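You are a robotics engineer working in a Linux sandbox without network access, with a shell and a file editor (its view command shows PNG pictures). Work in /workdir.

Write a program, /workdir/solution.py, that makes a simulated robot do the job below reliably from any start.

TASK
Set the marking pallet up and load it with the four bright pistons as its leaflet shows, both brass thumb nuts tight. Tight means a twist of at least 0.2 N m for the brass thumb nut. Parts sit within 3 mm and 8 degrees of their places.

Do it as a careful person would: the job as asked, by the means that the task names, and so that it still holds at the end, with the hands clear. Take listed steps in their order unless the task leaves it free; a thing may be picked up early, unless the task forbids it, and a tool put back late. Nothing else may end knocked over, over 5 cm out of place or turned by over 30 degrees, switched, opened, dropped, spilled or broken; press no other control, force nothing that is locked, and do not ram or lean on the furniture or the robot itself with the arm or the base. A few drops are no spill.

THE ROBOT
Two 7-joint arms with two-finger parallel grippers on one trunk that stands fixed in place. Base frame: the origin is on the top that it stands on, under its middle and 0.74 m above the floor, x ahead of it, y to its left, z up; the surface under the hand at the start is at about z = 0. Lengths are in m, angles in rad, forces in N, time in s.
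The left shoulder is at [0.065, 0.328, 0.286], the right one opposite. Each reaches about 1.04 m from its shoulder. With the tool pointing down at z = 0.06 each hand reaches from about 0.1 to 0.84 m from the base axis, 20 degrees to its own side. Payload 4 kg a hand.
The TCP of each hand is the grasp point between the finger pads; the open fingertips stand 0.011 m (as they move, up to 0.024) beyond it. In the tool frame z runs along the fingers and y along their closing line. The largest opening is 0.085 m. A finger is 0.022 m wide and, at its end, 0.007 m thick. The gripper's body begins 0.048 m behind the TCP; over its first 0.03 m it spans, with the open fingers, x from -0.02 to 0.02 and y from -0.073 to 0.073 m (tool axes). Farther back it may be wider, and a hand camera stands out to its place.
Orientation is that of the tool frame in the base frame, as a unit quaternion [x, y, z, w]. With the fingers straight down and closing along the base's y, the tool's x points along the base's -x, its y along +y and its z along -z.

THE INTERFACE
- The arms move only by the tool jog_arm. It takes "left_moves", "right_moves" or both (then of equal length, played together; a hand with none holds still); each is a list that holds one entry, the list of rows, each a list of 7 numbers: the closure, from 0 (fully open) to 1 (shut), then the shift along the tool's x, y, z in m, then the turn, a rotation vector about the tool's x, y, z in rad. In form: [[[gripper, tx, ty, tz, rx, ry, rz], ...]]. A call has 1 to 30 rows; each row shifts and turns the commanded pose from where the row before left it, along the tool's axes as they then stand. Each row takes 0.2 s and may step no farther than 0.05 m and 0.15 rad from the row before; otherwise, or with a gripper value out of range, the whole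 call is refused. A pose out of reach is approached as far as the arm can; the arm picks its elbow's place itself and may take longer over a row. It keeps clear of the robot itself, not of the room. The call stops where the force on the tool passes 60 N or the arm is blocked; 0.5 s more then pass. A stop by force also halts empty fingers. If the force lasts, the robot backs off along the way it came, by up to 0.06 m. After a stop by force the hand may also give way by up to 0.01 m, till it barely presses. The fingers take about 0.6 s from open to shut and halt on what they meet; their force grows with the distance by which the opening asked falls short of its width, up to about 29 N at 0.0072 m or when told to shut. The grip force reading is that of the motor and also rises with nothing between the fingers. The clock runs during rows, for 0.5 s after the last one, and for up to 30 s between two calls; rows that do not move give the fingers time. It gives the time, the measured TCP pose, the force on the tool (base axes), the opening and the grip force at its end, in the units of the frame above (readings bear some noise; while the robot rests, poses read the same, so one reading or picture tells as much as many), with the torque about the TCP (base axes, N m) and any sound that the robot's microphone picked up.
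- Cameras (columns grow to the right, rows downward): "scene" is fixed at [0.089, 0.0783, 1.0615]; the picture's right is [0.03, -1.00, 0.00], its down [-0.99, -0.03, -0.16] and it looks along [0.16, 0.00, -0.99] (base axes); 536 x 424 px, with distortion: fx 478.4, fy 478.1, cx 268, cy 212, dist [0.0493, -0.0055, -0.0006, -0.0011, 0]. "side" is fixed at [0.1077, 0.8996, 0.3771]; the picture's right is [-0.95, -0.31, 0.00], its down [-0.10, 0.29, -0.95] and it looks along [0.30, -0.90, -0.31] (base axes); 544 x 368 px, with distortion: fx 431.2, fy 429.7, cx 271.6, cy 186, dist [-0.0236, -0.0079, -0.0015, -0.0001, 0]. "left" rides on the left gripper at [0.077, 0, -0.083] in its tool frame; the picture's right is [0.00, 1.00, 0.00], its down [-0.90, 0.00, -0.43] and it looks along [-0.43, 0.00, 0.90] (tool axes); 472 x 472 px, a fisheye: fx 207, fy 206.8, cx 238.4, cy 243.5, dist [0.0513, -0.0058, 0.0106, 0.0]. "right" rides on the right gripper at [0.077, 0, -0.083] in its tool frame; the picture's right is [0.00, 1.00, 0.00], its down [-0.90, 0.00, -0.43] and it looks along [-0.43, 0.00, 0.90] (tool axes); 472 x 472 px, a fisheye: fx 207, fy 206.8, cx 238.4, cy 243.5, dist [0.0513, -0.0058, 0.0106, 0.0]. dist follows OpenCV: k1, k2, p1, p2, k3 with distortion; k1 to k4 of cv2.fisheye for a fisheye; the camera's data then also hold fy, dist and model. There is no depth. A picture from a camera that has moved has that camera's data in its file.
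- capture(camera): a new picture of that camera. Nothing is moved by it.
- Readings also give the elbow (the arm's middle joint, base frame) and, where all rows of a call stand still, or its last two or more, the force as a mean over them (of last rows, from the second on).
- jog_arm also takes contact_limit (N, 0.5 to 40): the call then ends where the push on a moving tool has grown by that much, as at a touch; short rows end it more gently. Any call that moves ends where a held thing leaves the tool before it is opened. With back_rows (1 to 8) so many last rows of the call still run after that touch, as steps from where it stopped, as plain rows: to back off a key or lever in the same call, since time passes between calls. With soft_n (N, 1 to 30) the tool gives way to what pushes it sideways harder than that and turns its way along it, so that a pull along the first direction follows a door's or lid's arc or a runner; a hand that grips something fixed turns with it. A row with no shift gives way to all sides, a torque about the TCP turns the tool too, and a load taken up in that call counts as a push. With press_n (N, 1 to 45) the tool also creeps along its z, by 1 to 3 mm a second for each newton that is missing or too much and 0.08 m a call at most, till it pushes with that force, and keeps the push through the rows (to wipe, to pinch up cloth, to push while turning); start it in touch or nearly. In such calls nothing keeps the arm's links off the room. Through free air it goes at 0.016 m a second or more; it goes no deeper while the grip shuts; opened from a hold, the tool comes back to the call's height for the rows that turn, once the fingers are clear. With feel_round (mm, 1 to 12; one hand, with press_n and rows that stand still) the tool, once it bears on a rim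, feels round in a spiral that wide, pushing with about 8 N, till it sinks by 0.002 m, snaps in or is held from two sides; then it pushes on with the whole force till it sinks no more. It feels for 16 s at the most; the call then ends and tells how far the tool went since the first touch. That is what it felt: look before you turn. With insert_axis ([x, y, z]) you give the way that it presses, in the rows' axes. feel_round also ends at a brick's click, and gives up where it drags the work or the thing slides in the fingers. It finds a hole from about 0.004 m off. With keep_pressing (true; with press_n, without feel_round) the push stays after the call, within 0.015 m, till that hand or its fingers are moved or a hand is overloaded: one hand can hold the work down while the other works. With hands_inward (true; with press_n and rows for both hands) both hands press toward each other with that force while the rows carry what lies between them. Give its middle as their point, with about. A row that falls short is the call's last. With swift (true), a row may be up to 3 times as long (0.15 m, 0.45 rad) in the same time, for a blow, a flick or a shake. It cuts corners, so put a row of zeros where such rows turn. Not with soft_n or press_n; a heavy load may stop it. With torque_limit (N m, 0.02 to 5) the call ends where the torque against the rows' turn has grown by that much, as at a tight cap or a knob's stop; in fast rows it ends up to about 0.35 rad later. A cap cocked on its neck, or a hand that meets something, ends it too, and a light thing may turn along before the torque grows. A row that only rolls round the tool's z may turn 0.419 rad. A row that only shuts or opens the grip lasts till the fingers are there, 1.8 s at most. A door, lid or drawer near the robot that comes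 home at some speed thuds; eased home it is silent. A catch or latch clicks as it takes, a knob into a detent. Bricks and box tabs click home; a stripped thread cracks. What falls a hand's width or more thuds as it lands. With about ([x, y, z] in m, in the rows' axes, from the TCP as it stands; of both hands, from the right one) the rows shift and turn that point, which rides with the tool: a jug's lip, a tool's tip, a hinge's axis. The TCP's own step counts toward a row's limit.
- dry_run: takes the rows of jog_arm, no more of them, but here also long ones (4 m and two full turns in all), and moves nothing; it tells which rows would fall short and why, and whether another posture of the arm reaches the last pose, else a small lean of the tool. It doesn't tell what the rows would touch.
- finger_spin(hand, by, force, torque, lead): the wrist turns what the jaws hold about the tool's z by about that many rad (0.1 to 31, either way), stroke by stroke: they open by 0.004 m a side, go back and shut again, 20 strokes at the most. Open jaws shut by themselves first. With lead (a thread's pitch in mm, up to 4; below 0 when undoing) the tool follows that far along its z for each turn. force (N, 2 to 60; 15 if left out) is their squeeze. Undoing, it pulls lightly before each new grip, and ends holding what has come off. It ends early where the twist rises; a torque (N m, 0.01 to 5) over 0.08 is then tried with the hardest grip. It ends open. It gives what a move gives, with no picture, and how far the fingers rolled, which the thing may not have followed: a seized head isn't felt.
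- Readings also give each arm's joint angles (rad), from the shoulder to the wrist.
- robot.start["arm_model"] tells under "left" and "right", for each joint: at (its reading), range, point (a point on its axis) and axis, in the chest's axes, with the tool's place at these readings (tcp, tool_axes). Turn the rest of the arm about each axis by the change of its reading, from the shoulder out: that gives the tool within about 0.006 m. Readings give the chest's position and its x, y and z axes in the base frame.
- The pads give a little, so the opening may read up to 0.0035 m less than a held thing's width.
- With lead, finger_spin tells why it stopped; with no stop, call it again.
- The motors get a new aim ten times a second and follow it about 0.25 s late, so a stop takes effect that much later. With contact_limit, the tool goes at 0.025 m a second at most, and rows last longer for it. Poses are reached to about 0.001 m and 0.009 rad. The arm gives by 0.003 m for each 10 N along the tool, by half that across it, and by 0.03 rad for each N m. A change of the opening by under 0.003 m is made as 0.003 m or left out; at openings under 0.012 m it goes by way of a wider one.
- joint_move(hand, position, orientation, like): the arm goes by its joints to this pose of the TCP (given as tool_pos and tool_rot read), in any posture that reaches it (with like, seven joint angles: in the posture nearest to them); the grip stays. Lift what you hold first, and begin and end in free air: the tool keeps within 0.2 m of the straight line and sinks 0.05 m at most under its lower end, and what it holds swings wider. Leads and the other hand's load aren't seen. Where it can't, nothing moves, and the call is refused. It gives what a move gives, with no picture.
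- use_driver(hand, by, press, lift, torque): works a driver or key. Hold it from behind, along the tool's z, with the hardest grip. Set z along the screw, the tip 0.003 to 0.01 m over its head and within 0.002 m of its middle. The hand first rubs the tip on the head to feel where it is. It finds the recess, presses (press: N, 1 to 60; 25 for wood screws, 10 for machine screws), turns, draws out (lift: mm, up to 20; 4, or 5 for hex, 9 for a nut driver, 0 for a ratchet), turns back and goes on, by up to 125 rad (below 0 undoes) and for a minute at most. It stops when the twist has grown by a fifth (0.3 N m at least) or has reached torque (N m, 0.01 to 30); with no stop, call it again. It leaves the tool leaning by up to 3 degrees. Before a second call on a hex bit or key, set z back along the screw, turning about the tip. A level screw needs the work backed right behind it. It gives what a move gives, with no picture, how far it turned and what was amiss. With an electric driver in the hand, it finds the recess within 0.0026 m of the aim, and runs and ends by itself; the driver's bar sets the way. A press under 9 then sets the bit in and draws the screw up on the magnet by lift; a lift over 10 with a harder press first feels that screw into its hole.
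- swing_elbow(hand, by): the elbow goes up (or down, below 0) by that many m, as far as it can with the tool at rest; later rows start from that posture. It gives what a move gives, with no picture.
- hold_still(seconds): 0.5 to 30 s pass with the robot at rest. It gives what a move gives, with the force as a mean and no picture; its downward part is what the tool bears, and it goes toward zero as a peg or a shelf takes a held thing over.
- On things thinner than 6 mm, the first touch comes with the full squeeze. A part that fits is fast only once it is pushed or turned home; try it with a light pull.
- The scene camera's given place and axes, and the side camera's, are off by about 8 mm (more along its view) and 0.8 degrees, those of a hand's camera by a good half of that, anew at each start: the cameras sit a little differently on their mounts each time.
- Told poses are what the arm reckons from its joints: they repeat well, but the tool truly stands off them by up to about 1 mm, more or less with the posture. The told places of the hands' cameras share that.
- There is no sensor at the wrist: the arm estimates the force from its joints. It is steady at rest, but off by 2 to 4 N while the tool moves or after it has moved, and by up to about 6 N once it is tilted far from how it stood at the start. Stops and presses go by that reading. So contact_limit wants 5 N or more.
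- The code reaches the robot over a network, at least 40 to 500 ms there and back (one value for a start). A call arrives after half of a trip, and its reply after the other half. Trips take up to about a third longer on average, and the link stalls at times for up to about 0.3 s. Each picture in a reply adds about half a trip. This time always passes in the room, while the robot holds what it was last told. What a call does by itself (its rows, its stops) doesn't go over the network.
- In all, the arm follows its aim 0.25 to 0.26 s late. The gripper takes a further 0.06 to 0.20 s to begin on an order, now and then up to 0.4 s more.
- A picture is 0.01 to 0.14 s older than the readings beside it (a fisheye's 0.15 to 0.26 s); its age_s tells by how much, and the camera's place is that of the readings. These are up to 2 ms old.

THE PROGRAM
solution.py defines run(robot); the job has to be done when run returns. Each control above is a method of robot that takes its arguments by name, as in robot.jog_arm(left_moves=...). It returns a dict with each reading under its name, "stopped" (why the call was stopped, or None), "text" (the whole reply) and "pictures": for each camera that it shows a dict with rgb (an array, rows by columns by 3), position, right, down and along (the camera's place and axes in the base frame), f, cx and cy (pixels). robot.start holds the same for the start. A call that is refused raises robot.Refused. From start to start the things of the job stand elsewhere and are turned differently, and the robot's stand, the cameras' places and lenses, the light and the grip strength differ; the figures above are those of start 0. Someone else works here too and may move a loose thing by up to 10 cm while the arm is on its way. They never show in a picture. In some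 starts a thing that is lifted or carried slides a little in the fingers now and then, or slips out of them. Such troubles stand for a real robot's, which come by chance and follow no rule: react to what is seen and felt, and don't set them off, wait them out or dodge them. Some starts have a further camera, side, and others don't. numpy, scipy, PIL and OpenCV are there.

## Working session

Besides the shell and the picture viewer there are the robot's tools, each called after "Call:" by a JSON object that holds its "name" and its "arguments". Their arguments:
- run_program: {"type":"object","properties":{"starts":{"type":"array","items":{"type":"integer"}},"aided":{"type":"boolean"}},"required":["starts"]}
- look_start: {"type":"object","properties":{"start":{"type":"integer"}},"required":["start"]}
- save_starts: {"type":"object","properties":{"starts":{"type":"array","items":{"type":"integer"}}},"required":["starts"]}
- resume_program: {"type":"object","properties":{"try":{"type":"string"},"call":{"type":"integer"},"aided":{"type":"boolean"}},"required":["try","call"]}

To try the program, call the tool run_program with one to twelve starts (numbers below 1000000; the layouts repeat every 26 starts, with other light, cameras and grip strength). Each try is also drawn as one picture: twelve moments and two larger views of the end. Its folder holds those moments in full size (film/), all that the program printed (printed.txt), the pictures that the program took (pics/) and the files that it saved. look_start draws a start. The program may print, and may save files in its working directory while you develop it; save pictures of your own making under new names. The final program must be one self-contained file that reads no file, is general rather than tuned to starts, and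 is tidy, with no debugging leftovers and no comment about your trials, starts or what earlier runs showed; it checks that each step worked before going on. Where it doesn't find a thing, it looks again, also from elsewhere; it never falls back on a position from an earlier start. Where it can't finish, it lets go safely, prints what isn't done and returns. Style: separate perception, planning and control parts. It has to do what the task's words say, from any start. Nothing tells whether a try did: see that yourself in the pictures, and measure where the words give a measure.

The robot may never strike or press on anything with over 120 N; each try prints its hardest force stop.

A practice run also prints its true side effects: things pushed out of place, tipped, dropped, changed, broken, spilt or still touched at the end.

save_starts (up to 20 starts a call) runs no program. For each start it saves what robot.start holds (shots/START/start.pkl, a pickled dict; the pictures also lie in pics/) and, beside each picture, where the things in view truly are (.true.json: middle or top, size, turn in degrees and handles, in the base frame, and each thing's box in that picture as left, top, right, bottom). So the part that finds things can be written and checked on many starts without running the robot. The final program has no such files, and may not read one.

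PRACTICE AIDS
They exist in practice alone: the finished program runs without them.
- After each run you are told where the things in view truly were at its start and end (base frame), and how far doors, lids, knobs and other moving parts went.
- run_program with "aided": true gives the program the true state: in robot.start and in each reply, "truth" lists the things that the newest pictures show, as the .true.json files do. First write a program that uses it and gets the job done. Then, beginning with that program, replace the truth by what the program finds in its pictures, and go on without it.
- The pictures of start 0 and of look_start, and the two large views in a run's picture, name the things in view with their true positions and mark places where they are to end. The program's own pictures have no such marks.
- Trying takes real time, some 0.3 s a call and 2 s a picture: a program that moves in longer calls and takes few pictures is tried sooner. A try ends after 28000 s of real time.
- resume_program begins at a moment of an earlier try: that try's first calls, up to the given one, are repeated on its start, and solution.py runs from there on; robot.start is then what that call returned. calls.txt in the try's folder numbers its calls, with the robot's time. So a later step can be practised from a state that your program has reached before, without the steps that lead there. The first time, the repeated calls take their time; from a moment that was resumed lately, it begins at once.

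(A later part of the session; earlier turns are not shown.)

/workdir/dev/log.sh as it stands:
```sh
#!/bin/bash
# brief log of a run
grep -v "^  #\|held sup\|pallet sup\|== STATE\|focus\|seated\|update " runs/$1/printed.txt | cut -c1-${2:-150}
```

```bash
cd /workdir && dev/log.sh 023_start9 200 | grep -v "^     [a-z]" | head -150
```

```text
     + blue spigot (159.6 893.1 10.2) yaw 25.9 tilt 1.3 sc 0.75 gr 2.44 L
     + red spigot (74.1 762.0 10.8) yaw -74.9 tilt 12.8 sc 0.81 gr 2.16 L
     + red spigot (174.1 721.2 10.7) yaw -134.0 tilt 11.6 sc 0.80 gr 1.97 L
     + mask plate (429.8 275.5 0.0) yaw 99.1 tilt 0.0 sc 0.91 gr 2.43 S
     + index pin (473.6 661.2 16.0) yaw 0.0 tilt 0.0 sc 0.80 gr 2.12 S
     + wide piston (58.0 487.8 -0.0) yaw 75.9 tilt 0.0 sc 0.76 gr 1.90 S bore 0.1
     + wide piston (160.9 304.6 -0.0) yaw -5.9 tilt 0.0 sc 0.84 gr 2.08 S bore 0.4
     + narrow piston (269.3 333.6 -0.0) yaw -15.9 tilt 0.0 sc 0.82 gr 2.00 S bore 0.2
     + narrow piston (464.6 508.1 -0.0) yaw 0.2 tilt 0.0 sc 0.80 gr 2.00 S bore 0.0
     + key (460.4 742.6 20.0) yaw 98.8 tilt 0.0 sc 0.76 gr 2.16 S
     + red spigot (266.3 55.7 12.9) yaw -158.7 tilt 34.5 sc 0.62 gr 2.33 L
     + index pin (387.3 921.1 20.0) yaw -0.1 tilt 0.0 sc 0.83 gr 2.29 S
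     + thumb nut (486.3 815.9 20.0) yaw 0.1 tilt 0.0 sc 0.73 gr 2.18 S
== mount (-1.0 3.1 -6.1) yaw -0.3 tilt 0.7 pallet (249.1 562.4 18.0) yaw -3.2 tilt 0.0
     + blue spigot (603.0 838.1 10.0) yaw 114.8 tilt 0.0 sc 0.82 gr 1.50 S
     + index pin (630.6 932.3 7.8) yaw -35.6 tilt 70.0 sc 0.79 gr 1.65 S
     + thumb nut (487.0 870.9 20.0) yaw -0.3 tilt 0.0 sc 0.86 gr 1.28 S
     + index pin (455.6 925.2 16.0) yaw -0.1 tilt 0.0 sc 0.82 gr 1.41 S
     + spacer sleeve (438.8 871.5 20.0) yaw 0.1 tilt 0.0 sc 0.92 gr 1.21 S
     + spacer sleeve (438.6 823.5 20.0) yaw -1.2 tilt 0.0 sc 0.96 gr 1.17 S
     + index pin (621.6 921.0 16.0) yaw 0.1 tilt 0.0 sc 0.86 gr 2.10 S
     - index pin (630.6 932.3 7.8) yaw -35.6 tilt 70.0 sc 0.79 gr 1.65 S
     - red spigot (266.3 55.7 12.9) yaw -158.7 tilt 34.5 sc 0.62 gr 2.33 L
== SURVEY
== PICK blue spigot (603.0 838.1 10.0) yaw 114.8 tilt 0.0 sc 0.82 gr 1.50 S left cost 2.2 pitch 0 goal 1.7s
== PUT (291.3 600.1 18.0) yaw 176.8 tilt 0.0 cost 0.6
== PICK blue spigot (159.4 894.6 10.0) yaw 25.3 tilt 0.4 sc 0.76 gr 1.20 L left cost 1.1 pitch 0 goal 0.5s
== PUT (206.6 524.7 18.0) yaw -3.2 tilt 0.0 cost 1.1
== INSPECT
== PICK red spigot (73.8 762.5 10.5) yaw -74.4 tilt 11.4 sc 0.92 gr 1.00 L left cost 0.5 pitch 0 goal 0.8s
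== PUT (211.5 604.2 18.0) yaw 176.8 tilt 0.0 cost 0.2
== PICK red spigot (172.9 722.1 10.0) yaw -134.5 tilt 0.0 sc 0.84 gr 0.97 S left cost 0.3 pitch 0 goal 0.0s
== PUT (287.1 519.9 18.0) yaw -3.2 tilt 0.0 cost 0.4
== INSPECT
== PICK index pin (618.6 919.3 16.0) yaw -0.3 tilt 0.0 sc 1.02 gr 0.62 S left cost 1.8 pitch 22 goal 3.4s
== PUT (293.3 642.0 24.0) yaw 162.1 tilt 0.0 cost 1.3
== PICK index pin (455.6 925.4 16.0) yaw -0.1 tilt 0.0 sc 1.01 gr 1.00 S left cost 1.0 pitch 8 goal 3.0s
== PUT (214.7 646.7 24.0) yaw -151.7 tilt 0.0 cost 0.9
== PICK index pin (474.0 662.3 16.0) yaw 0.8 tilt 0.0 sc 0.98 gr 1.44 S left cost 0.9 pitch 8 goal 1.4s
the index pin slipped out of the fingers
     + index pin (474.3 662.5 16.0) yaw -0.0 tilt 0.0 sc 0.91 gr 0.98 S
== PICK index pin (474.3 662.5 16.0) yaw -0.0 tilt 0.0 sc 0.91 gr 0.98 S left cost 0.8 pitch 8 goal 1.0s
== PUT (284.4 478.2 24.0) yaw -80.8 tilt 0.0 cost 0.9
== PICK index pin (391.5 922.4 20.0) yaw 0.0 tilt 0.0 sc 0.90 gr 1.42 S left cost 1.7 pitch 15 goal 6.8s
== PUT (204.5 482.3 24.0) yaw 162.2 tilt 0.0 cost 1.4
== INSPECT
== PICK wide piston (58.1 487.6 -0.0) yaw 77.7 tilt 0.0 sc 0.94 gr 1.31 S bore 1.2 left cost 2.6 pitch 22 goal 6.1s
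== PUT (207.0 524.4 24.0) yaw -3.2 tilt 0.0 cost 0.7
== PICK wide piston (160.4 303.1 -0.0) yaw -5.9 tilt 0.0 sc 0.92 gr 1.32 S bore 0.7 left cost 3.7 pitch 30 goal 4.4s
== PUT (291.8 599.8 24.0) yaw -3.2 tilt 0.0 cost 1.0
== INSPECT
== PICK narrow piston (465.7 507.8 -0.0) yaw -51.3 tilt 0.0 sc 0.97 gr 0.91 S bore 7.9 left cost 0.3 pitch 0 goal 0.6s
     + narrow piston (488.8 579.3 0.0) yaw -0.4 tilt 0.0 sc 0.83 gr 0.50 S bore 0.0
     - narrow piston (466.2 508.4 -0.0) yaw -49.4 tilt 0.0 sc 1.04 gr 0.88 S bore 8.4
the narrow piston is not where it was seen
== PICK narrow piston (268.7 332.0 -0.0) yaw -20.0 tilt 0.0 sc 0.94 gr 0.53 S bore 4.4 left cost 1.3 pitch 22 goal 3.2s
== PUT (286.4 520.2 31.0) yaw -3.1 tilt 0.0 cost 0.6
== PICK narrow piston (488.7 579.2 0.0) yaw -46.1 tilt 0.0 sc 0.94 gr 0.99 S bore 0.8 left cost 0.3 pitch 0 goal 0.1s
== PUT (211.5 604.6 31.0) yaw -3.2 tilt 0.0 cost 0.3
== INSPECT
== PICK key (460.8 744.2 20.0) yaw 88.9 tilt 0.0 sc 0.91 gr 0.99 S left cost 0.4 pitch 0 goal 0.7s
== PUT (330.3 473.7 18.0) yaw 176.8 tilt 0.0 cost 0.4
== INSPECT
== PICK spacer sleeve (438.5 822.5 20.0) yaw -1.1 tilt 0.0 sc 1.07 gr 0.67 S left cost 0.4 pitch 8 goal 0.9s
== PUT (337.0 557.1 18.0) yaw 130.1 tilt 0.0 cost 0.3
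the spacer sleeve slipped out of the fingers
     + spacer sleeve (432.0 801.3 28.8) yaw -14.6 tilt 90.0 sc 0.91 gr 0.97 S
== PICK spacer sleeve (438.8 871.1 20.0) yaw 2.9 tilt 0.0 sc 1.04 gr 0.92 S left cost 0.3 pitch 0 goal 0.1s
== PUT (337.0 557.1 18.0) yaw -15.3 tilt 0.0 cost 0.4
== PICK spacer sleeve (432.0 801.1 28.8) yaw -15.0 tilt 90.0 sc 0.92 gr 0.87 S left cost 5.2 pitch 50 goal 1.6s
== PUT (161.7 566.8 18.0) yaw 26.9 tilt 0.0 cost 2.5
== PUT (161.7 566.8 18.0) yaw 56.9 tilt 0.0 cost 2.6
== PUT (161.7 566.8 18.0) yaw 86.9 tilt 0.0 cost 2.7
== PUT (161.7 566.8 18.0) yaw -3.1 tilt 0.0 cost 3.3
== PUT (41.4 788.6 8.8) yaw 45.1 tilt 90.0 cost 2.3
== PICK spacer sleeve (40.3 787.9 8.9) yaw 45.0 tilt 89.8 sc 0.93 gr 0.90 L left cost 5.0 pitch 50 goal 1.4s
== PUT (161.7 566.8 18.0) yaw 41.9 tilt 0.0 cost 2.5
== PUT (161.7 566.8 18.0) yaw 71.9 tilt 0.0 cost 2.5
== PUT (161.7 566.8 18.0) yaw 11.9 tilt 0.0 cost 2.8
== PUT (161.7 566.8 18.0) yaw 71.9 tilt 0.0 cost 7.5
== PUT (470.0 500.0 0.0) yaw 45.1 tilt 0.0 cost 2.4
== PUT (420.0 590.0 0.0) yaw 45.1 tilt 0.0 cost 2.5
== PUT (160.0 750.0 0.0) yaw 105.1 tilt 0.0 cost 2.5
== PUT (470.0 500.0 0.0) yaw 15.1 tilt 0.0 cost 2.5
== PICK spacer sleeve (427.1 914.4 8.8) yaw -138.7 tilt 90.0 sc 0.73 gr 1.07 S left cost 8.9 pitch 90 STAGE 13.8s
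     - spacer sleeve (427.1 914.4 8.8) yaw -138.7 tilt 90.0 sc 0.73 gr 1.07 S
the spacer sleeve is not where it was seen
     + spacer sleeve (415.8 375.8 8.8) yaw 99.0 tilt 90.0 sc 0.76 gr 2.44 S
     - spacer sleeve (415.8 375.8 8.8) yaw 99.0 tilt 90.0 sc 0.76 gr 2.44 S
     + spacer sleeve (-61.5 647.6 0.0) yaw -0.1 tilt 0.0 sc 0.52 gr 2.05 S
     + spacer sleeve (265.4 99.2 8.8) yaw -156.8 tilt 90.0 sc 0.55 gr 2.14 S
     + spacer sleeve (197.3 123.2 8.8) yaw 34.1 tilt 90.0 sc 0.52 gr 2.34 S
     + spacer sleeve (252.0 122.9 8.8) yaw 62.2 tilt 90.0 sc 0.60 gr 1.58 S
     + spacer sleeve (365.0 95.0 8.7) yaw 86.9 tilt 82.8 sc 0.51 gr 1.89 L
     - spacer sleeve (197.3 123.2 8.8) yaw 34.1 tilt 90.0 sc 0.52 gr 2.34 S
     - spacer sleeve (-61.5 647.6 0.0) yaw -0.1 tilt 0.0 sc 0.52 gr 2.05 S
     + spacer sleeve (-55.7 560.2 8.8) yaw -179.0 tilt 90.0 sc 0.59 gr 1.99 S
     + spacer sleeve (-55.5 130.8 8.8) yaw -0.2 tilt 90.0 sc 0.53 gr 2.18 S
     + spacer sleeve (251.4 113.4 8.8) yaw 17.5 tilt 90.0 sc 0.52 gr 1.91 S
     - spacer sleeve (365.0 95.0 8.7) yaw 86.9 tilt 82.8 sc 0.51 gr 1.89 L
     - spacer sleeve (251.4 113.4 8.8) yaw 17.5 tilt 90.0 sc 0.52 gr 1.91 S
     - spacer sleeve (-55.5 130.8 8.8) yaw -0.2 tilt 90.0 sc 0.53 gr 2.18 S
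     + spacer sleeve (349.3 355.6 8.8) yaw 99.1 tilt 90.0 sc 0.62 gr 1.72 S
== PICK spacer sleeve (251.7 134.8 -0.0) yaw -13.6 tilt 0.0 sc 0.67 gr 1.25 S left cost 0.6 pitch 8 goal 1.1s
     - spacer sleeve (252.0 122.9 8.8) yaw 62.2 tilt 90.0 sc 0.60 gr 1.58 S
what was taken for a spacer sleeve does not look like one from near
     + spacer sleeve (-62.1 680.5 -0.0) yaw 0.1 tilt 0.0 sc 0.53 gr 2.13 S
     + spacer sleeve (267.7 154.7 8.8) yaw 36.5 tilt 90.0 sc 0.55 gr 2.27 S
     + spacer sleeve (369.1 184.8 8.8) yaw 99.9 tilt 90.0 sc 0.80 gr 2.41 S
     - spacer sleeve (-55.7 560.2 8.8) yaw -179.0 tilt 90.0 sc 0.59 gr 1.99 S
     - spacer sleeve (-62.1 680.5 -0.0) yaw 0.1 tilt 0.0 sc 0.53 gr 2.13 S
     - spacer sleeve (267.7 154.7 8.8) yaw 36.5 tilt 90.0 sc 0.55 gr 2.27 S
     - spacer sleeve (369.1 184.8 8.8) yaw 99.9 tilt 90.0 sc 0.80 gr 2.41 S
     + spacer sleeve (472.8 306.4 8.8) yaw 10.5 tilt 90.0 sc 0.61 gr 2.11 S
     + spacer sleeve (279.4 105.8 18.0) yaw -138.2 tilt 99.7 sc 0.55 gr 2.27 L
     - spacer sleeve (472.8 306.4 8.8) yaw 10.5 tilt 90.0 sc 0.61 gr 2.11 S
     + spacer sleeve (422.0 193.3 8.8) yaw -79.2 tilt 90.0 sc 0.55 gr 2.08 S
     - spacer sleeve (279.4 105.8 18.0) yaw -138.2 tilt 99.7 sc 0.55 gr 2.27 L
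     - spacer sleeve (422.0 193.3 8.8) yaw -79.2 tilt 90.0 sc 0.55 gr 2.08 S
     + spacer sleeve (70.4 -58.1 -0.0) yaw 0.7 tilt 0.0 sc 0.63 gr 1.40 S
== PICK spacer sleeve (252.2 134.7 -0.0) yaw -13.6 tilt 0.0 sc 0.63 gr 0.98 S left cost 0.6 pitch 8 goal 0.9s
     + spacer sleeve (381.4 216.6 8.8) yaw 8.8 tilt 90.0 sc 0.54 gr 1.44 S
     - spacer sleeve (252.2 134.7 -0.0) yaw -13.6 tilt 0.0 sc 0.63 gr 0.98 S
the spacer sleeve is not where it was seen
     + spacer sleeve (294.0 124.6 8.8) yaw -119.6 tilt 90.0 sc 0.58 gr 1.07 S
     + spacer sleeve (-54.3 348.0 8.8) yaw 1.1 tilt 90.0 sc 0.56 gr 2.00 S
     + spacer sleeve (-188.5 278.1 8.8) yaw -106.3 tilt 90.0 sc 0.58 gr 2.61 S
     - spacer sleeve (294.0 124.6 8.8) yaw -119.6 tilt 90.0 sc 0.58 gr 1.07 S
     + spacer sleeve (66.3 62.7 -0.0) yaw -0.0 tilt 0.0 sc 0.61 gr 1.04 S
     - spacer sleeve (70.4 -58.1 -0.0) yaw 0.7 tilt 0.0 sc 0.63 gr 1.40 S
     + spacer sleeve (70.3 -63.4 -0.0) yaw 3.4 tilt 0.0 sc 0.52 gr 1.05 S
     + spacer sleeve (392.0 348.7 8.8) yaw 98.9 tilt 90.0 sc 0.64 gr 2.30 S
     - spacer sleeve (66.3 62.7 -0.0) yaw -0.0 tilt 0.0 sc 0.61 gr 1.04 S
     - spacer sleeve (392.0 348.7 8.8) yaw 98.9 tilt 90.0 sc 0.64 gr 2.30 S
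     - spacer sleeve (360.4 312.3 8.8) yaw -172.1 tilt 90.0 sc 0.62 gr 0.90 S
     - spacer sleeve (-54.3 348.0 8.8) yaw 1.1 tilt 90.0 sc 0.56 gr 2.00 S
     - spacer sleeve (-188.5 278.1 8.8) yaw -106.3 tilt 90.0 sc 0.58 gr 2.61 S
     - spacer sleeve (70.3 -63.4 -0.0) yaw 3.4 tilt 0.0 sc 0.52 gr 1.05 S
== PICK spacer sleeve (425.0 188.5 8.8) yaw -80.6 tilt 90.0 sc 0.67 gr 1.14 S left cost 7.2 pitch 72 goal 1.0s
     - spacer sleeve (425.0 188.5 8.8) yaw -80.6 tilt 90.0 sc 0.67 gr 1.14 S
the spacer sleeve is not where it was seen
     + spacer sleeve (431.3 97.6 31.6) yaw -80.7 tilt 118.2 sc 0.50 gr 1.15 L
     + spacer sleeve (254.7 153.5 8.4) yaw 10.1 tilt 88.7 sc 0.54 gr 1.94 L
     - spacer sleeve (254.7 153.5 8.4) yaw 10.1 tilt 88.7 sc 0.54 gr 1.94 L
     + spacer sleeve (262.3 132.6 -0.0) yaw 6.9 tilt 0.0 sc 0.59 gr 1.22 S
     - spacer sleeve (262.3 132.6 -0.0) yaw 6.9 tilt 0.0 sc 0.59 gr 1.22 S
     + spacer sleeve (-116.9 -179.9 8.8) yaw 68.9 tilt 90.0 sc 0.53 gr 2.30 S
     + spacer sleeve (244.6 465.3 5.4) yaw 90.0 tilt 92.3 sc 0.51 gr 2.10 L
     + spacer sleeve (62.8 -82.0 -0.0) yaw 0.3 tilt 0.0 sc 0.72 gr 1.69 S
     + spacer sleeve (-59.1 -194.9 8.8) yaw 179.9 tilt 90.0 sc 0.53 gr 1.18 S
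```

```bash
cd /workdir && cat src/00_head.py src/10_geometry.py src/15_solid.py src/20_chain.py src/25_hand.py src/30_parts.py
```

```text
"""Sets the marking pallet up and loads it as its leaflet shows.

The leaflet's order: spigots, index pins, pistons, key, spacer sleeves, mask plate, thumb nuts.
The file has four layers: models of the robot and the parts, perception, planning and control.
"""

import contextlib
import copy
import functools
import itertools
import math
from dataclasses import dataclass, field

import cv2
import numpy as np
from scipy import ndimage
from scipy.sparse.csgraph import dijkstra
from scipy.spatial.transform import Rotation
# ======================================================================================
# Geometry
# ======================================================================================

MM = 0.001
X, Y, Z = np.eye(3)
TOOL_DOWN = np.diag([-1.0, 1.0, -1.0])


def unit(v):
    v = np.asarray(v, float)
    return v / np.maximum(np.linalg.norm(v, axis=-1, keepdims=True), 1e-12)


def norm(v):
    return np.linalg.norm(v, axis=-1)


def wrap(angle, period=2 * np.pi):
    return (angle + period / 2) % period - period / 2


def turn(axis, angle):
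    """Rotation matrices about one unit axis by any array of angles."""
    k = np.array([[0, -axis[2], axis[1]], [axis[2], 0, -axis[0]], [-axis[1], axis[0], 0.0]])
    angle = np.asarray(angle, float)[..., None, None]
    return np.eye(3) + np.sin(angle) * k + (1 - np.cos(angle)) * (k @ k)


def rotation(rotvec):
    return Rotation.from_rotvec(rotvec).as_matrix()


def rotvec(matrix):
    return Rotation.from_matrix(matrix).as_rotvec()


def pose(position=(0, 0, 0), matrix=None):
    """Homogeneous transforms; arrays of positions or matrices give arrays of them."""
    position = np.asarray(position, float)
    matrix = np.eye(3) if matrix is None else np.asarray(matrix, float)
    out = np.zeros(np.broadcast_shapes(position.shape[:-1], matrix.shape[:-2]) + (4, 4))
    out[..., :3, :3], out[..., :3, 3], out[..., 3, 3] = matrix, position, 1
    return out


def flat_pose(x, y, z, yaw=0.0):
    return pose((x, y, z), turn(Z, yaw))


def inverse(frame):
    back = np.swapaxes(frame[..., :3, :3], -1, -2)
    return pose(-np.einsum("...ij,...j->...i", back, frame[..., :3, 3]), back)


def apply(frame, points):
    """Points (n, 3) carried by one transform or by each of an array of them."""
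    points = np.asarray(points, float)
    if frame.ndim == 2:
        return points @ frame[:3, :3].T + frame[:3, 3]
    return points @ np.swapaxes(frame[..., :3, :3], -1, -2) + frame[..., None, :3, 3]


def shifted(frame, offset):
    out = frame.copy()
    out[..., :3, 3] += offset
    return out


def turned(frame, matrix, about):
    """A pose after a rotation, given in base axes, about a point."""
    about = np.asarray(about, float)
    return pose(about - matrix @ about, matrix) @ frame


def between(a, b, share):
    """Poses on the straight way from a to b."""
    share = np.asarray(share, float)[..., None]
    spin = rotation(share * rotvec(a[:3, :3].T @ b[:3, :3]))
    return pose(a[:3, 3] + share * (b[:3, 3] - a[:3, 3]), a[:3, :3] @ spin)


def gap(a, b):
    """Distance and angle between two poses."""
    return norm(a[:3, 3] - b[:3, 3]), norm(rotvec(a[:3, :3].T @ b[:3, :3]))


def yaw_of(frame):
    return math.atan2(frame[1, 0] - frame[0, 1], frame[0, 0] + frame[1, 1])


def tilt_of(frame):
    return np.arccos(np.clip(frame[..., 2, 2], -1, 1))


def swing(a, b):
    """The shortest rotation that takes direction a to direction b."""
    axis = np.cross(a, b)
    if norm(axis) < 1e-9:
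        axis = np.cross(a, X if abs(a[0]) < 0.9 else Y) * 1e-9
    return turn(unit(axis), math.atan2(norm(axis), float(np.dot(a, b))))
@dataclass
class Solid:
    """A body made of blocks and rods, each with its own axes; a rod lies along its own z."""

    centre: np.ndarray = field(default_factory=lambda: np.zeros((0, 3)))
    axes: np.ndarray = field(default_factory=lambda: np.zeros((0, 3, 3)))
    half: np.ndarray = field(default_factory=lambda: np.zeros((0, 3)))
    round: np.ndarray = field(default_factory=lambda: np.zeros(0, bool))

    def __len__(self):
        return len(self.half)

    def __add__(self, other):
        return Solid(*(np.concatenate(p) for p in zip(vars(self).values(), vars(other).values())))

    def __getitem__(self, which):
        return Solid(*(values[which] for values in vars(self).values()))

    def moved(self, frame):
        return Solid(apply(frame, self.centre), frame[:3, :3] @ self.axes, self.half, self.round)

    def grown(self, margin):
        return Solid(self.centre, self.axes, self.half + margin, self.round)

    def around(self, points, margin):
        """The pieces that may come within a margin of any of the points."""
        points = points.reshape(-1, 3)
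        extent = np.einsum("nij,nj->ni", np.abs(self.axes), self.half) + margin
        return self[((self.centre + extent > points.min(axis=0))
                     & (self.centre - extent < points.max(axis=0))).all(axis=1)]

    def _local(self, points):
        """The three coordinates of the points in each piece's own axes."""
        return [points @ self.axes[:, :, i].T - np.sum(self.centre * self.axes[:, :, i], axis=1)
                for i in range(3)]

    def distances(self, points):
        """Signed distance of each point from each piece."""
        x, y, z = (np.abs(c) for c in self._local(points))
        x = np.where(self.round, np.sqrt(x * x + y * y), x) - self.half[:, 0]
        y = np.where(self.round, -1.0, y - self.half[:, 1])
        z = z - self.half[:, 2]
        outside = np.sqrt(np.maximum(x, 0) ** 2 + np.maximum(y, 0) ** 2 + np.maximum(z, 0) ** 2)
        return outside + np.minimum(np.maximum(np.maximum(x, y), z), 0)

    def distance(self, points):
        return in_batches(lambda some: self.distances(some).min(axis=-1, initial=1.0), points, len(self))

    def entry(self, eye, points):
        """Where the ray from the eye through each point first enters: 1 is at the point."""
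        return in_batches(lambda some: self._entry(eye, some), points, len(self))

    def _entry(self, eye, points):
        start = self._local(np.asarray(eye, float))
        way = [np.where(np.abs(c - s) < 1e-12, 1e-12, c - s)
               for c, s in zip(self._local(points), start)]
        first, last = 0.0, np.inf
        for s, w, half in zip(start, way, self.half.T):
            a, b = (-half - s) / w, (half - s) / w
            first, last = np.maximum(first, np.minimum(a, b)), np.minimum(last, np.maximum(a, b))
        square = way[0] ** 2 + way[1] ** 2
        middle = -(start[0] * way[0] + start[1] * way[1]) / square
        spread = middle ** 2 - (start[0] ** 2 + start[1] ** 2 - self.half[:, 0] ** 2) / square
        root = np.where(self.round, np.where(spread < 0, -1, np.sqrt(np.abs(spread))), np.inf)
        first, last = np.maximum(first, middle - root), np.minimum(last, middle + root)
        return np.where(first < last, first, np.inf).min(axis=-1, initial=np.inf)

    def hull(self):
        """Points round both ends of each piece."""
        angle = np.arange(16) * np.pi / 8
        ring = np.stack([np.cos(angle), np.sin(angle)], axis=-1)
        ring = np.where(self.round[:, None, None], ring, ring / np.abs(ring).max(axis=1)[:, None])
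        ends = [np.concatenate([ring, np.full((len(self), 16, 1), end)], axis=-1) for end in (-1, 1)]
        local = np.concatenate(ends, axis=1) * self.half[:, None]
        return local @ np.swapaxes(self.axes, 1, 2) + self.centre[:, None]

    def balls(self, grain):
        """Balls (x, y, z, radius) that fill the pieces; none is smaller than the grain."""
        out = [np.zeros((0, 4))]
        for centre, axes, half, is_round in zip(*vars(self).values()):
            radius = max(half.min(), grain)
            reach = np.maximum(half - np.minimum(radius, np.maximum(half.min(), 0.6 * grain)), 0)
            steps = [np.linspace(-r, r, 1 + math.ceil(1.4 * r / radius)) for r in reach]
            points = np.stack(np.meshgrid(*steps), axis=-1).reshape(-1, 3)
            if is_round:
                points[:, :2] *= np.minimum(1, reach[0] / (norm(points[:, :2]) + 1e-9))[:, None]
            out.append(np.column_stack([points @ axes.T + centre, np.full(len(points), radius)]))
        return np.concatenate(out)

    def creases(self, spacing):
        """Points along all sharp edges, and the edges' directions there."""
        points, tangents = [np.zeros((0, 3))], [np.zeros((0, 3))]
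        for centre, axes, half, is_round in zip(*vars(self).values()):
            if is_round:
                edges = [circle(half[0], end * half[2] * Z, Z, spacing) for end in (-1, 1)]
            else:
                edges = [line(np.roll([-1, a, b], i) * half, np.roll([1, a, b], i) * half, spacing)
                         for i in range(3) for a in (-1, 1) for b in (-1, 1)]
            points += [p @ axes.T + centre for p, _ in edges]
            tangents += [t @ axes.T for _, t in edges]
        return np.concatenate(points), np.concatenate(tangents)

    def flanks(self, eye, spacing):
        """Points and directions along the lines where the eye's rays graze the rods."""
        edges = [(np.zeros((0, 3)), np.zeros((0, 3)))]
        for centre, axes, half, _ in zip(*vars(self[self.round]).values()):
            x, y, _ = (eye - centre) @ axes
            if math.hypot(x, y) > 1.05 * half[0]:
                for side in (-1, 1):
                    angle = math.atan2(y, x) + side * math.acos(half[0] / math.hypot(x, y))
                    foot = centre + half[0] * axes @ [math.cos(angle), math.sin(angle), 0]
                    edges.append(line(foot - half[2] * axes[:, 2], foot + half[2] * axes[:, 2], spacing))
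        return tuple(np.concatenate(values) for values in zip(*edges))


def in_batches(function, points, pieces):
    """One value for each point, worked out for so many at a time that little memory is needed."""
    points = np.asarray(points, float)
    flat = points.reshape(-1, 3)
    batches = np.array_split(flat, 1 + len(flat) * pieces // 20000)
    return np.concatenate([function(batch) for batch in batches]).reshape(points.shape[:-1])[()]


def circle(radius, centre, normal, spacing):
    angle = np.linspace(0, 2 * np.pi, max(12, int(2 * np.pi * radius / spacing)), endpoint=False)
    outward = turn(Z, angle)[:, :, 0] @ swing(Z, normal).T
    return centre + radius * outward, np.cross(normal, outward)


def line(a, b, spacing):
    count = max(1, int(norm(b - a) / spacing))
    share = (np.arange(count)[:, None] + 0.5) / count
    return a + share * (b - a), np.tile(unit(b - a), (count, 1))


def piece(centre, half, is_round=False, axes=None):
    axes = np.eye(3) if axes is None else axes
    return Solid(np.array([centre], float), axes[None], np.array([half], float), np.array([is_round]))


def block(x, y, z):
    """A block from its extents along the three axes, in mm."""
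    low, high = np.array([x, y, z], float).T * MM
    return piece((low + high) / 2, (high - low) / 2)


def rod(diameter, z, x=0.0, y=0.0):
    """An upright rod from its diameter and its extent in height, in mm."""
    return piece(np.array([x, y, sum(z) / 2]) * MM,
                 np.array([diameter, diameter, z[1] - z[0]]) * MM / 2, True)


def bar(a, b, radius):
    """A rod from one point to another, in m."""
    a, b = np.asarray(a, float), np.asarray(b, float)
    return piece((a + b) / 2, (radius, radius, norm(b - a) / 2), True, swing(Z, unit(b - a)))


def joined(solids):
    return sum(solids, Solid())
# ======================================================================================
# Model of the robot
# ======================================================================================


class Chain:
    """Kinematics of one seven-joint arm, for whole arrays of postures at once."""

    def __init__(self, model, chest):
        points = np.array(model["point"] + [model["tcp"]], float)
        axes = unit(model["axis"])
        tool = np.array(model["tool_axes"], float).T
        for i in range(6, -1, -1):
            back = turn(axes[i], -model["at"][i])
            points[i + 1:] = (points[i + 1:] - points[i]) @ back.T + points[i]
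            axes[i + 1:] = axes[i + 1:] @ back.T
            tool = back @ tool
        points += chest
        self.points, self.axes = points[:7], np.round(axes)
        self.home = pose(points[7], np.round(tool))
        self.low, self.high = np.array(model["range"], float).T
        self.sense = self.axes.sum(axis=1)
        self.shoulder = np.array([*points[0, :2], points[1, 2]])
        self.upper, self.fore, self.hand = np.diff(points[[1, 3, 5, 7], 2])

    def links(self, q):
        frame, out = np.eye(4), []
        for i in range(7):
            spin = turn(self.axes[i], q[..., i])
            frame = frame @ pose(self.points[i] - spin @ self.points[i], spin)
            out.append(frame)
        return out

    def tool(self, q):
        return self.links(q)[-1] @ self.home

    def joints(self, q):
        """Shoulder, elbow and wrist centres and the tool's pose."""
        links = self.links(q)
        places = [apply(links[i], [[*self.shoulder[:2], self.points[i, 2]]])[..., 0, :]
                  for i in (1, 3, 5)]
        return (*places, links[-1] @ self.home)

    def refine(self, q, goal, rounds=5):
        """The least change of posture that brings the tool to its goal, and what is left over."""
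        for i in range(rounds + 1):
            links = self.links(q)
            tool = links[-1] @ self.home
            spin = 0.5 * np.cross(tool[..., :3, :3], goal[..., :3, :3], axis=-2).sum(axis=-1)
            miss = np.concatenate([goal[..., :3, 3] - tool[..., :3, 3], 0.3 * spin], axis=-1)
            if i == rounds:
                return q, norm(miss)
            columns = []
            for link, axis, point in zip(links, self.axes, self.points):
                axis = link[..., :3, :3] @ axis
                lever = tool[..., :3, 3] - link[..., :3, :3] @ point - link[..., :3, 3]
                columns.append(np.concatenate([np.cross(axis, lever), 0.3 * axis], axis=-1))
            jacobian = np.stack(columns, axis=-1)
            back = np.swapaxes(jacobian, -1, -2)
            step = back @ np.linalg.solve(jacobian @ back + 2e-5 * np.eye(6), miss[..., None])
            q = q + np.clip(step[..., 0], -0.3, 0.3)

    def solve(self, goal, swivel):
        """Postures with the elbow swivelled out of the upright plane, and whether they exist."""
        reach = goal[..., :3, 3] - self.hand * goal[..., :3, 2] - self.shoulder
        span, along = norm(reach), unit(reach)
        aside = unit(np.cross(Z, along))
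        up = np.cross(along, aside)
        cosine = (self.upper ** 2 + span ** 2 - self.fore ** 2) / (2 * self.upper * span)
        lift = np.arccos(np.clip(cosine, -1, 0.9999))[..., None]
        swivel = np.asarray(swivel, float)[..., None]
        upper = along * np.cos(lift) + np.sin(lift) * (up * np.cos(swivel) + aside * np.sin(swivel))
        fore = unit(reach - self.upper * upper)
        lean = np.where(np.sum(upper * along * [1, 1, 0], axis=-1) < 0, -1.0, 1.0)
        a1, a2 = self._polar(upper, lean)
        frame = turn(Z, a1) @ turn(Y, a2)
        a3, a4 = self._polar(np.einsum("...ji,...j->...i", frame, fore), 1.0)
        frame = frame @ turn(Z, a3) @ turn(Y, a4)
        rest = np.swapaxes(frame, -1, -2) @ goal[..., :3, :3] @ self.home[:3, :3].T
        a5, a6 = self._polar(rest[..., 2], np.where(rest[..., 0, 2] < 0, -1.0, 1.0))
        rest = np.swapaxes(turn(Z, a5) @ turn(Y, a6), -1, -2) @ rest
        a7 = np.arctan2(rest[..., 1, 0], rest[..., 0, 0])
        q = np.stack([a1, a2, a3, a4, a5, a6, a7], axis=-1) * self.sense
        q, miss = self.refine(q, goal, 2)
        q = wrap(q)
        return q, (miss < 1.5 * MM) & (cosine < 1)

    @staticmethod
    def _polar(direction, sign):
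        x, y, z = np.moveaxis(direction, -1, 0)
        return np.arctan2(sign * y, sign * x), sign * np.arccos(np.clip(z, -1, 1))

    def slack(self, q):
        """How far each joint is from its nearer limit."""
        return np.minimum(q - self.low, self.high - q)
FULL_OPENING = 0.0853
PAD_WIDTH, PAD_LENGTH = 0.022, 0.0375
HAND_CAMERA = np.array([0.077, 0.0, -0.083])


def fingertip(opening):
    """How far the fingertips stand beyond the TCP; they move on an arc as they shut."""
    return math.sqrt(0.0575 ** 2 - (0.037 - (FULL_OPENING - opening) / 2) ** 2) - 0.033


def hand_solid(opening):
    """The fingers, their links and the palm, in the tool's axes."""
    inner, tip = opening / 2 / MM, fingertip(opening) / MM
    shut = 0.8 * (1 - opening / FULL_OPENING)
    crank = (30.6 + 31.7 * math.cos(shut - 0.12), -83.5 + 31.7 * math.sin(shut - 0.12))
    heel, knuckle = (inner + 7.5, tip - 44.5), (inner + 25.5, tip - 51)
    links = [((13.2, -77.5), heel, 19.5), (heel, knuckle, 14), ((inner + 9, tip - 32), knuckle, 8),
             (knuckle, crank, 14), ((30.6, -83.5), crank, 14)]
    finger = (block((-11, 11), (inner, inner + 7), (tip - 37.5, tip))
              + block((-8.5, 8.5), (inner + 7, inner + 14), (tip - 45, tip - 5)))
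    for a, b, half_width in links:
        a, b = np.array([0, *a]) * MM, np.array([0, *b]) * MM
        finger += piece((a + b) / 2, (half_width * MM, 6 * MM, norm(b - a) / 2 + 5 * MM),
                        axes=turn(X, math.atan2(a[1] - b[1], b[2] - a[2])))
    palm = (block((-20, 20), (-24, 24), (-80, -53.5)) + block((-30, 30), (-40, 40), (-100, -72))
            + rod(78, (-150, -84)))
    return finger + finger.moved(flat_pose(0, 0, 0, np.pi)) + palm


def camera_mounts():
    """The hand's camera on its bracket and the wrist's own sensor head, in the tool's axes."""
    return (block((64, 96), (-15, 15), (-102, -72)) + block((30, 80), (-8, 8), (-125, -100))
            + block((30, 85), (-50, 50), (-175, -140)))


def stand_solid(chains):
    """What never moves of the robot: the camera boom and the columns of the arms."""
    boom = (rod(104, (0, 60)) + block((-140, 62), (-32, 32), (55, 115))
            + bar((-0.11, 0, 0.1), (-0.3, 0, 0.72), 0.035) + bar((-0.3, 0, 0.72), (0.0, 0, 0.92), 0.05))
    return boom + joined(bar(c.shoulder * [1, 1, 0], c.shoulder + 0.05 * Z, 0.049) for c in chains)


def arm_solid(chain, q):
    """The links of one arm, from the shoulder to the back of the hand."""
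    shoulder, elbow, wrist, tool = chain.joints(q)
    links = [(shoulder, elbow, 0.058), (elbow, wrist, 0.052), (wrist, apply(tool, -0.19 * Z), 0.046)]
    return joined(bar(a - unit(b - a) * r, b + unit(b - a) * r, r) for a, b, r in links)
# ======================================================================================
# Models of the parts (sizes in mm; a part's origin is the middle of the face it seats on)
# ======================================================================================


class Mark:
    """A circle on a face; the named colour layer is higher inside it (sign 1) or outside (-1)."""

    def __init__(self, diameter, centre, layer="shade", sign=1, normal=Z, spacing=2.0):
        self.layer, self.sign, self.normal = layer, sign, np.asarray(normal, float)
        self.points, self.tangents = circle(
            diameter * MM / 2, np.array(centre) * MM, self.normal, spacing * MM)


class Model:
    """A thing as the cameras see it: (colour, solid) pairs, the most striking first, and marks.

    It is spotted by its first colour, unless another is named. Its bulk takes up room but has
    edges too faint to be looked for.
    """

    def __init__(self, paints, marks=(), spacing=1.5, bulk=Solid(), colour=None):
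        self.paints, self.marks, self.spacing = paints, list(marks), spacing * MM
        self.colour, self.blob = colour or paints[0][0], paints[0][1]
        painted = joined(solid for _, solid in paints)
        self.solid, self.creases = bulk + painted, painted.creases(self.spacing)
        self.hull = self.solid.hull().reshape(-1, 3)
        self.middle = self.blob.centre[0]
        self.radius = norm(self.hull - self.middle).max()
        self.blob_radius = norm(self.blob.hull() - self.middle).max()


@dataclass(eq=False)
class Kind:
    """A kind of part: how it looks and lies, where it is gripped and where it belongs."""

    name: str
    model: Model
    symmetry: int    # how many turns about its z look alike; 0 for any
    width: float     # between the fingers, which close along its y unless it is round there
    face: tuple      # where the fingers hold it: length along its x (0 if round), lowest and highest z
    goals: list      # its places, in the pallet's axes
    entry: float     # how far above its place it meets what takes it
    leans: tuple = ()            # the tilts at which it can lie, nearly upright
    falls: tuple = (90, 180)     # and fallen over
    proud: float = 0.0           # how far above its place it comes to rest when it is let down

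    @property
    def is_round(self):
        return self.face[0] == 0

    def width_in(self, hold):
        """What lies between the fingers when it sits like this in the tool's axes."""
        return self.width if self.is_round or abs(hold[1, 1]) > 0.7 else self.face[0] * MM

    def twin(self, frame, near, any_turn=False):
        """A pose turned about its own axis, as far as that makes no difference, to be near another."""
        yaw = yaw_of(inverse(frame) @ near)
        if self.symmetry and not any_turn:
            yaw -= wrap(yaw, 2 * np.pi / self.symmetry)
        return frame @ flat_pose(0, 0, 0, yaw)

    def mismatch(self, a, b, any_turn=False):
        """Distance and angle between two poses of this kind, but for its symmetry."""
        middle = pose(self.model.middle)
        return gap(self.twin(a, b, any_turn) @ middle, b @ middle)


PALLET_TOP, KIT_TOP = 0.018, 0.020
SEATS = {"blue": [(-40, -40), (40, 40)], "red": [(40, -40), (-40, 40)]}
PIN_HOLES = [(x, y) for y in (-82, 82) for x in (-40, 40)]
STUDS = [(-88, 0), (88, 0)]
SOCKET = (86, -84)
STUD_HEIGHT, TAB_HEIGHT, CROWN_HEIGHT, SLEEVE_HEIGHT, MASK_HEIGHT = 72, 6, 52, 52.5, 3
TAB_HOLE = (0, -42, TAB_HEIGHT - 0.2)
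THREAD_PITCH, TIGHT = 1.25, 0.2


def places(points, height):
    """Upright poses on the pallet, each with its -y toward the pallet's nearer long side."""
    return [flat_pose(x * MM, y * MM, height * MM, np.pi if y > 0 else 0.0) for x, y in points]


def socket(x, y):
    return "shade", block((x - 15.3, x + 15.3), (y - 6.35, y + 6.35), (0, 11.7))


def kit_model():
    pegs = joined(rod(8, (0, 20), x, -74.9) for x in (24.3, 72.3)) + joined(rod(8, (0, 12), x, -122.5) for x in (16, 72))
    return Model([("paper", block((-98, 98), (-145, 145), (-20, 0))), socket(-55.6, -95)], spacing=8, bulk=pegs)


def pallet_model():
    marks = [Mark(6.4, (x, y, 0)) for x, y in PIN_HOLES]
    for colour, hole in (("blue", 14.4), ("red", 11.4)):
        for x, y in SEATS[colour]:
            marks += [Mark(37.6, (x, y, 0.4), colour, spacing=3), Mark(hole, (x, y, 0), spacing=3),
                      Mark(24.1, (x, y, 0.4), colour, -1, spacing=3)]
    return Model([("grey", block((-106, 106), (-100.2, 100.2), (-0.1, 0))), socket(*SOCKET),
                  (None, joined(rod(7.8, (0, STUD_HEIGHT - 1.3), x, y) for x, y in STUDS))], marks, 4,
                 bulk=block((-106, 106), (-100.2, 100.2), (-18, -0.1)))


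def spigot(colour, disc, height, step, blade, width, stub):
    body = (rod(disc, (0, height - 0.2)) + rod(step, (height - 0.2, height + 4.8))
            + block((-blade / 2, blade / 2), (-width / 2, width / 2), (height + 4.8, height + 17.9))
            + block((-8.75, 8.75), (-50.8, -15), (0, TAB_HEIGHT - 0.2)))
    model = Model([(colour, body), (None, rod(stub, (-10, 0)))], [Mark(6.4, TAB_HOLE, None)])
    return Kind(colour + " spigot", model, 1, (width + 0.3) * MM, (blade, height + 6.8, height + 17),
                places(SEATS[colour], 0), 0.010, leans=(13, 24, 35), falls=(60, 100, 160, 180))


def piston(name, colour, diameter, height):
    scale = diameter / 52
    marks = [Mark(27.5 * scale, (0, 0, height), None)]
    marks += [Mark(14 * scale, (0, side * 24 * scale, 19.5 * scale), normal=side * Y) for side in (-1, 1)]
    model = Model([("grey", rod(diameter - 0.55, (height - 0.1, height))),
                   (None, rod(diameter - 0.55, (0, height - 0.1)))], marks)
    return Kind(name + " piston", model, 2, diameter * MM, (0, height - 17, height - 1),
                places(SEATS[colour], CROWN_HEIGHT - height), 0.018)


def mask_plate():
    holes = [(44, SEATS["blue"]), (36, SEATS["red"]), (9, STUDS)]
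    marks = [Mark(size, (x, y, MASK_HEIGHT), "slate", -1, spacing=3) for size, spots in holes for x, y in spots]
    model = Model([("yellow", block((-20, 20), (-5.8, 5.8), (MASK_HEIGHT, 25))),
                   ("slate", block((-102, 102), (-72, 72), (0, MASK_HEIGHT)))], marks, 3)
    return Kind("mask plate", model, 2, 0.012, (40, 7, 24), places([(0, 0)], SLEEVE_HEIGHT),
                (STUD_HEIGHT - SLEEVE_HEIGHT) * MM, leans=(8, 18), falls=())


PALLET, KIT = pallet_model(), kit_model()
LEAFLET_SLOPE = pose(matrix=turn(Y, math.radians(32)))
LEAFLET = Model([("paper", block((0, 3), (-210, 210), (0, 312)).moved(LEAFLET_SLOPE))], spacing=10)
LEAFLET_STAND = block((0, 160), (-213, 213), (0, 312)).moved(LEAFLET_SLOPE)

BLUE_SPIGOT = spigot("blue", 52.9, 6, 44.3, 30, 14.5, 14)
RED_SPIGOT = spigot("red", 44.7, 13, 37.4, 24.7, 12.1, 11)
PIN = Kind("index pin", Model([("yellow", rod(13.7, (0.2, 15.8))),
                               (None, rod(5.6, (-15, 0.2)) + rod(3, (-16, -15)))], spacing=1.0),
           0, 0.014, (0, 4, 15.5), places(PIN_HOLES, TAB_HEIGHT), 0.016, falls=(70, 90, 180))
WIDE_PISTON = piston("wide", "blue", 52, 46)
NARROW_PISTON = piston("narrow", "red", 44, 39)
KEY = Kind("key", Model([("green", block((-11.7, 11.7), (-3, 3), (0, 39.5)))]),
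           2, 0.006, (23.4, 22, 37), places([SOCKET], 0), 0.012, falls=(90,))
SLEEVE = Kind("spacer sleeve",
              Model([("shade", rod(17.6, (0, SLEEVE_HEIGHT)))], [Mark(8.9, (0, 0, SLEEVE_HEIGHT))], colour="dark"),
              0, 0.0174, (0, 33, 52), places(STUDS, 0), STUD_HEIGHT * MM, falls=(90,))
MASK = mask_plate()
NUT = Kind("thumb nut", Model([("yellow", rod(26.4, (6.3, 17))), (None, rod(14, (0, 6.3)))],
                              [Mark(8, (0, 0, 17)), Mark(8, (0, 0, 0), normal=-Z)]),
           0, 0.0264, (0, 7, 16.5), places(STUDS, SLEEVE_HEIGHT + MASK_HEIGHT),
           (STUD_HEIGHT - SLEEVE_HEIGHT - MASK_HEIGHT) * MM, falls=(45, 90, 180), proud=0.007)
SPIGOTS, PISTONS = (BLUE_SPIGOT, RED_SPIGOT), (WIDE_PISTON, NARROW_PISTON)
STEPS = (BLUE_SPIGOT, RED_SPIGOT, PIN, WIDE_PISTON, NARROW_PISTON, KEY, SLEEVE, MASK, NUT)
```

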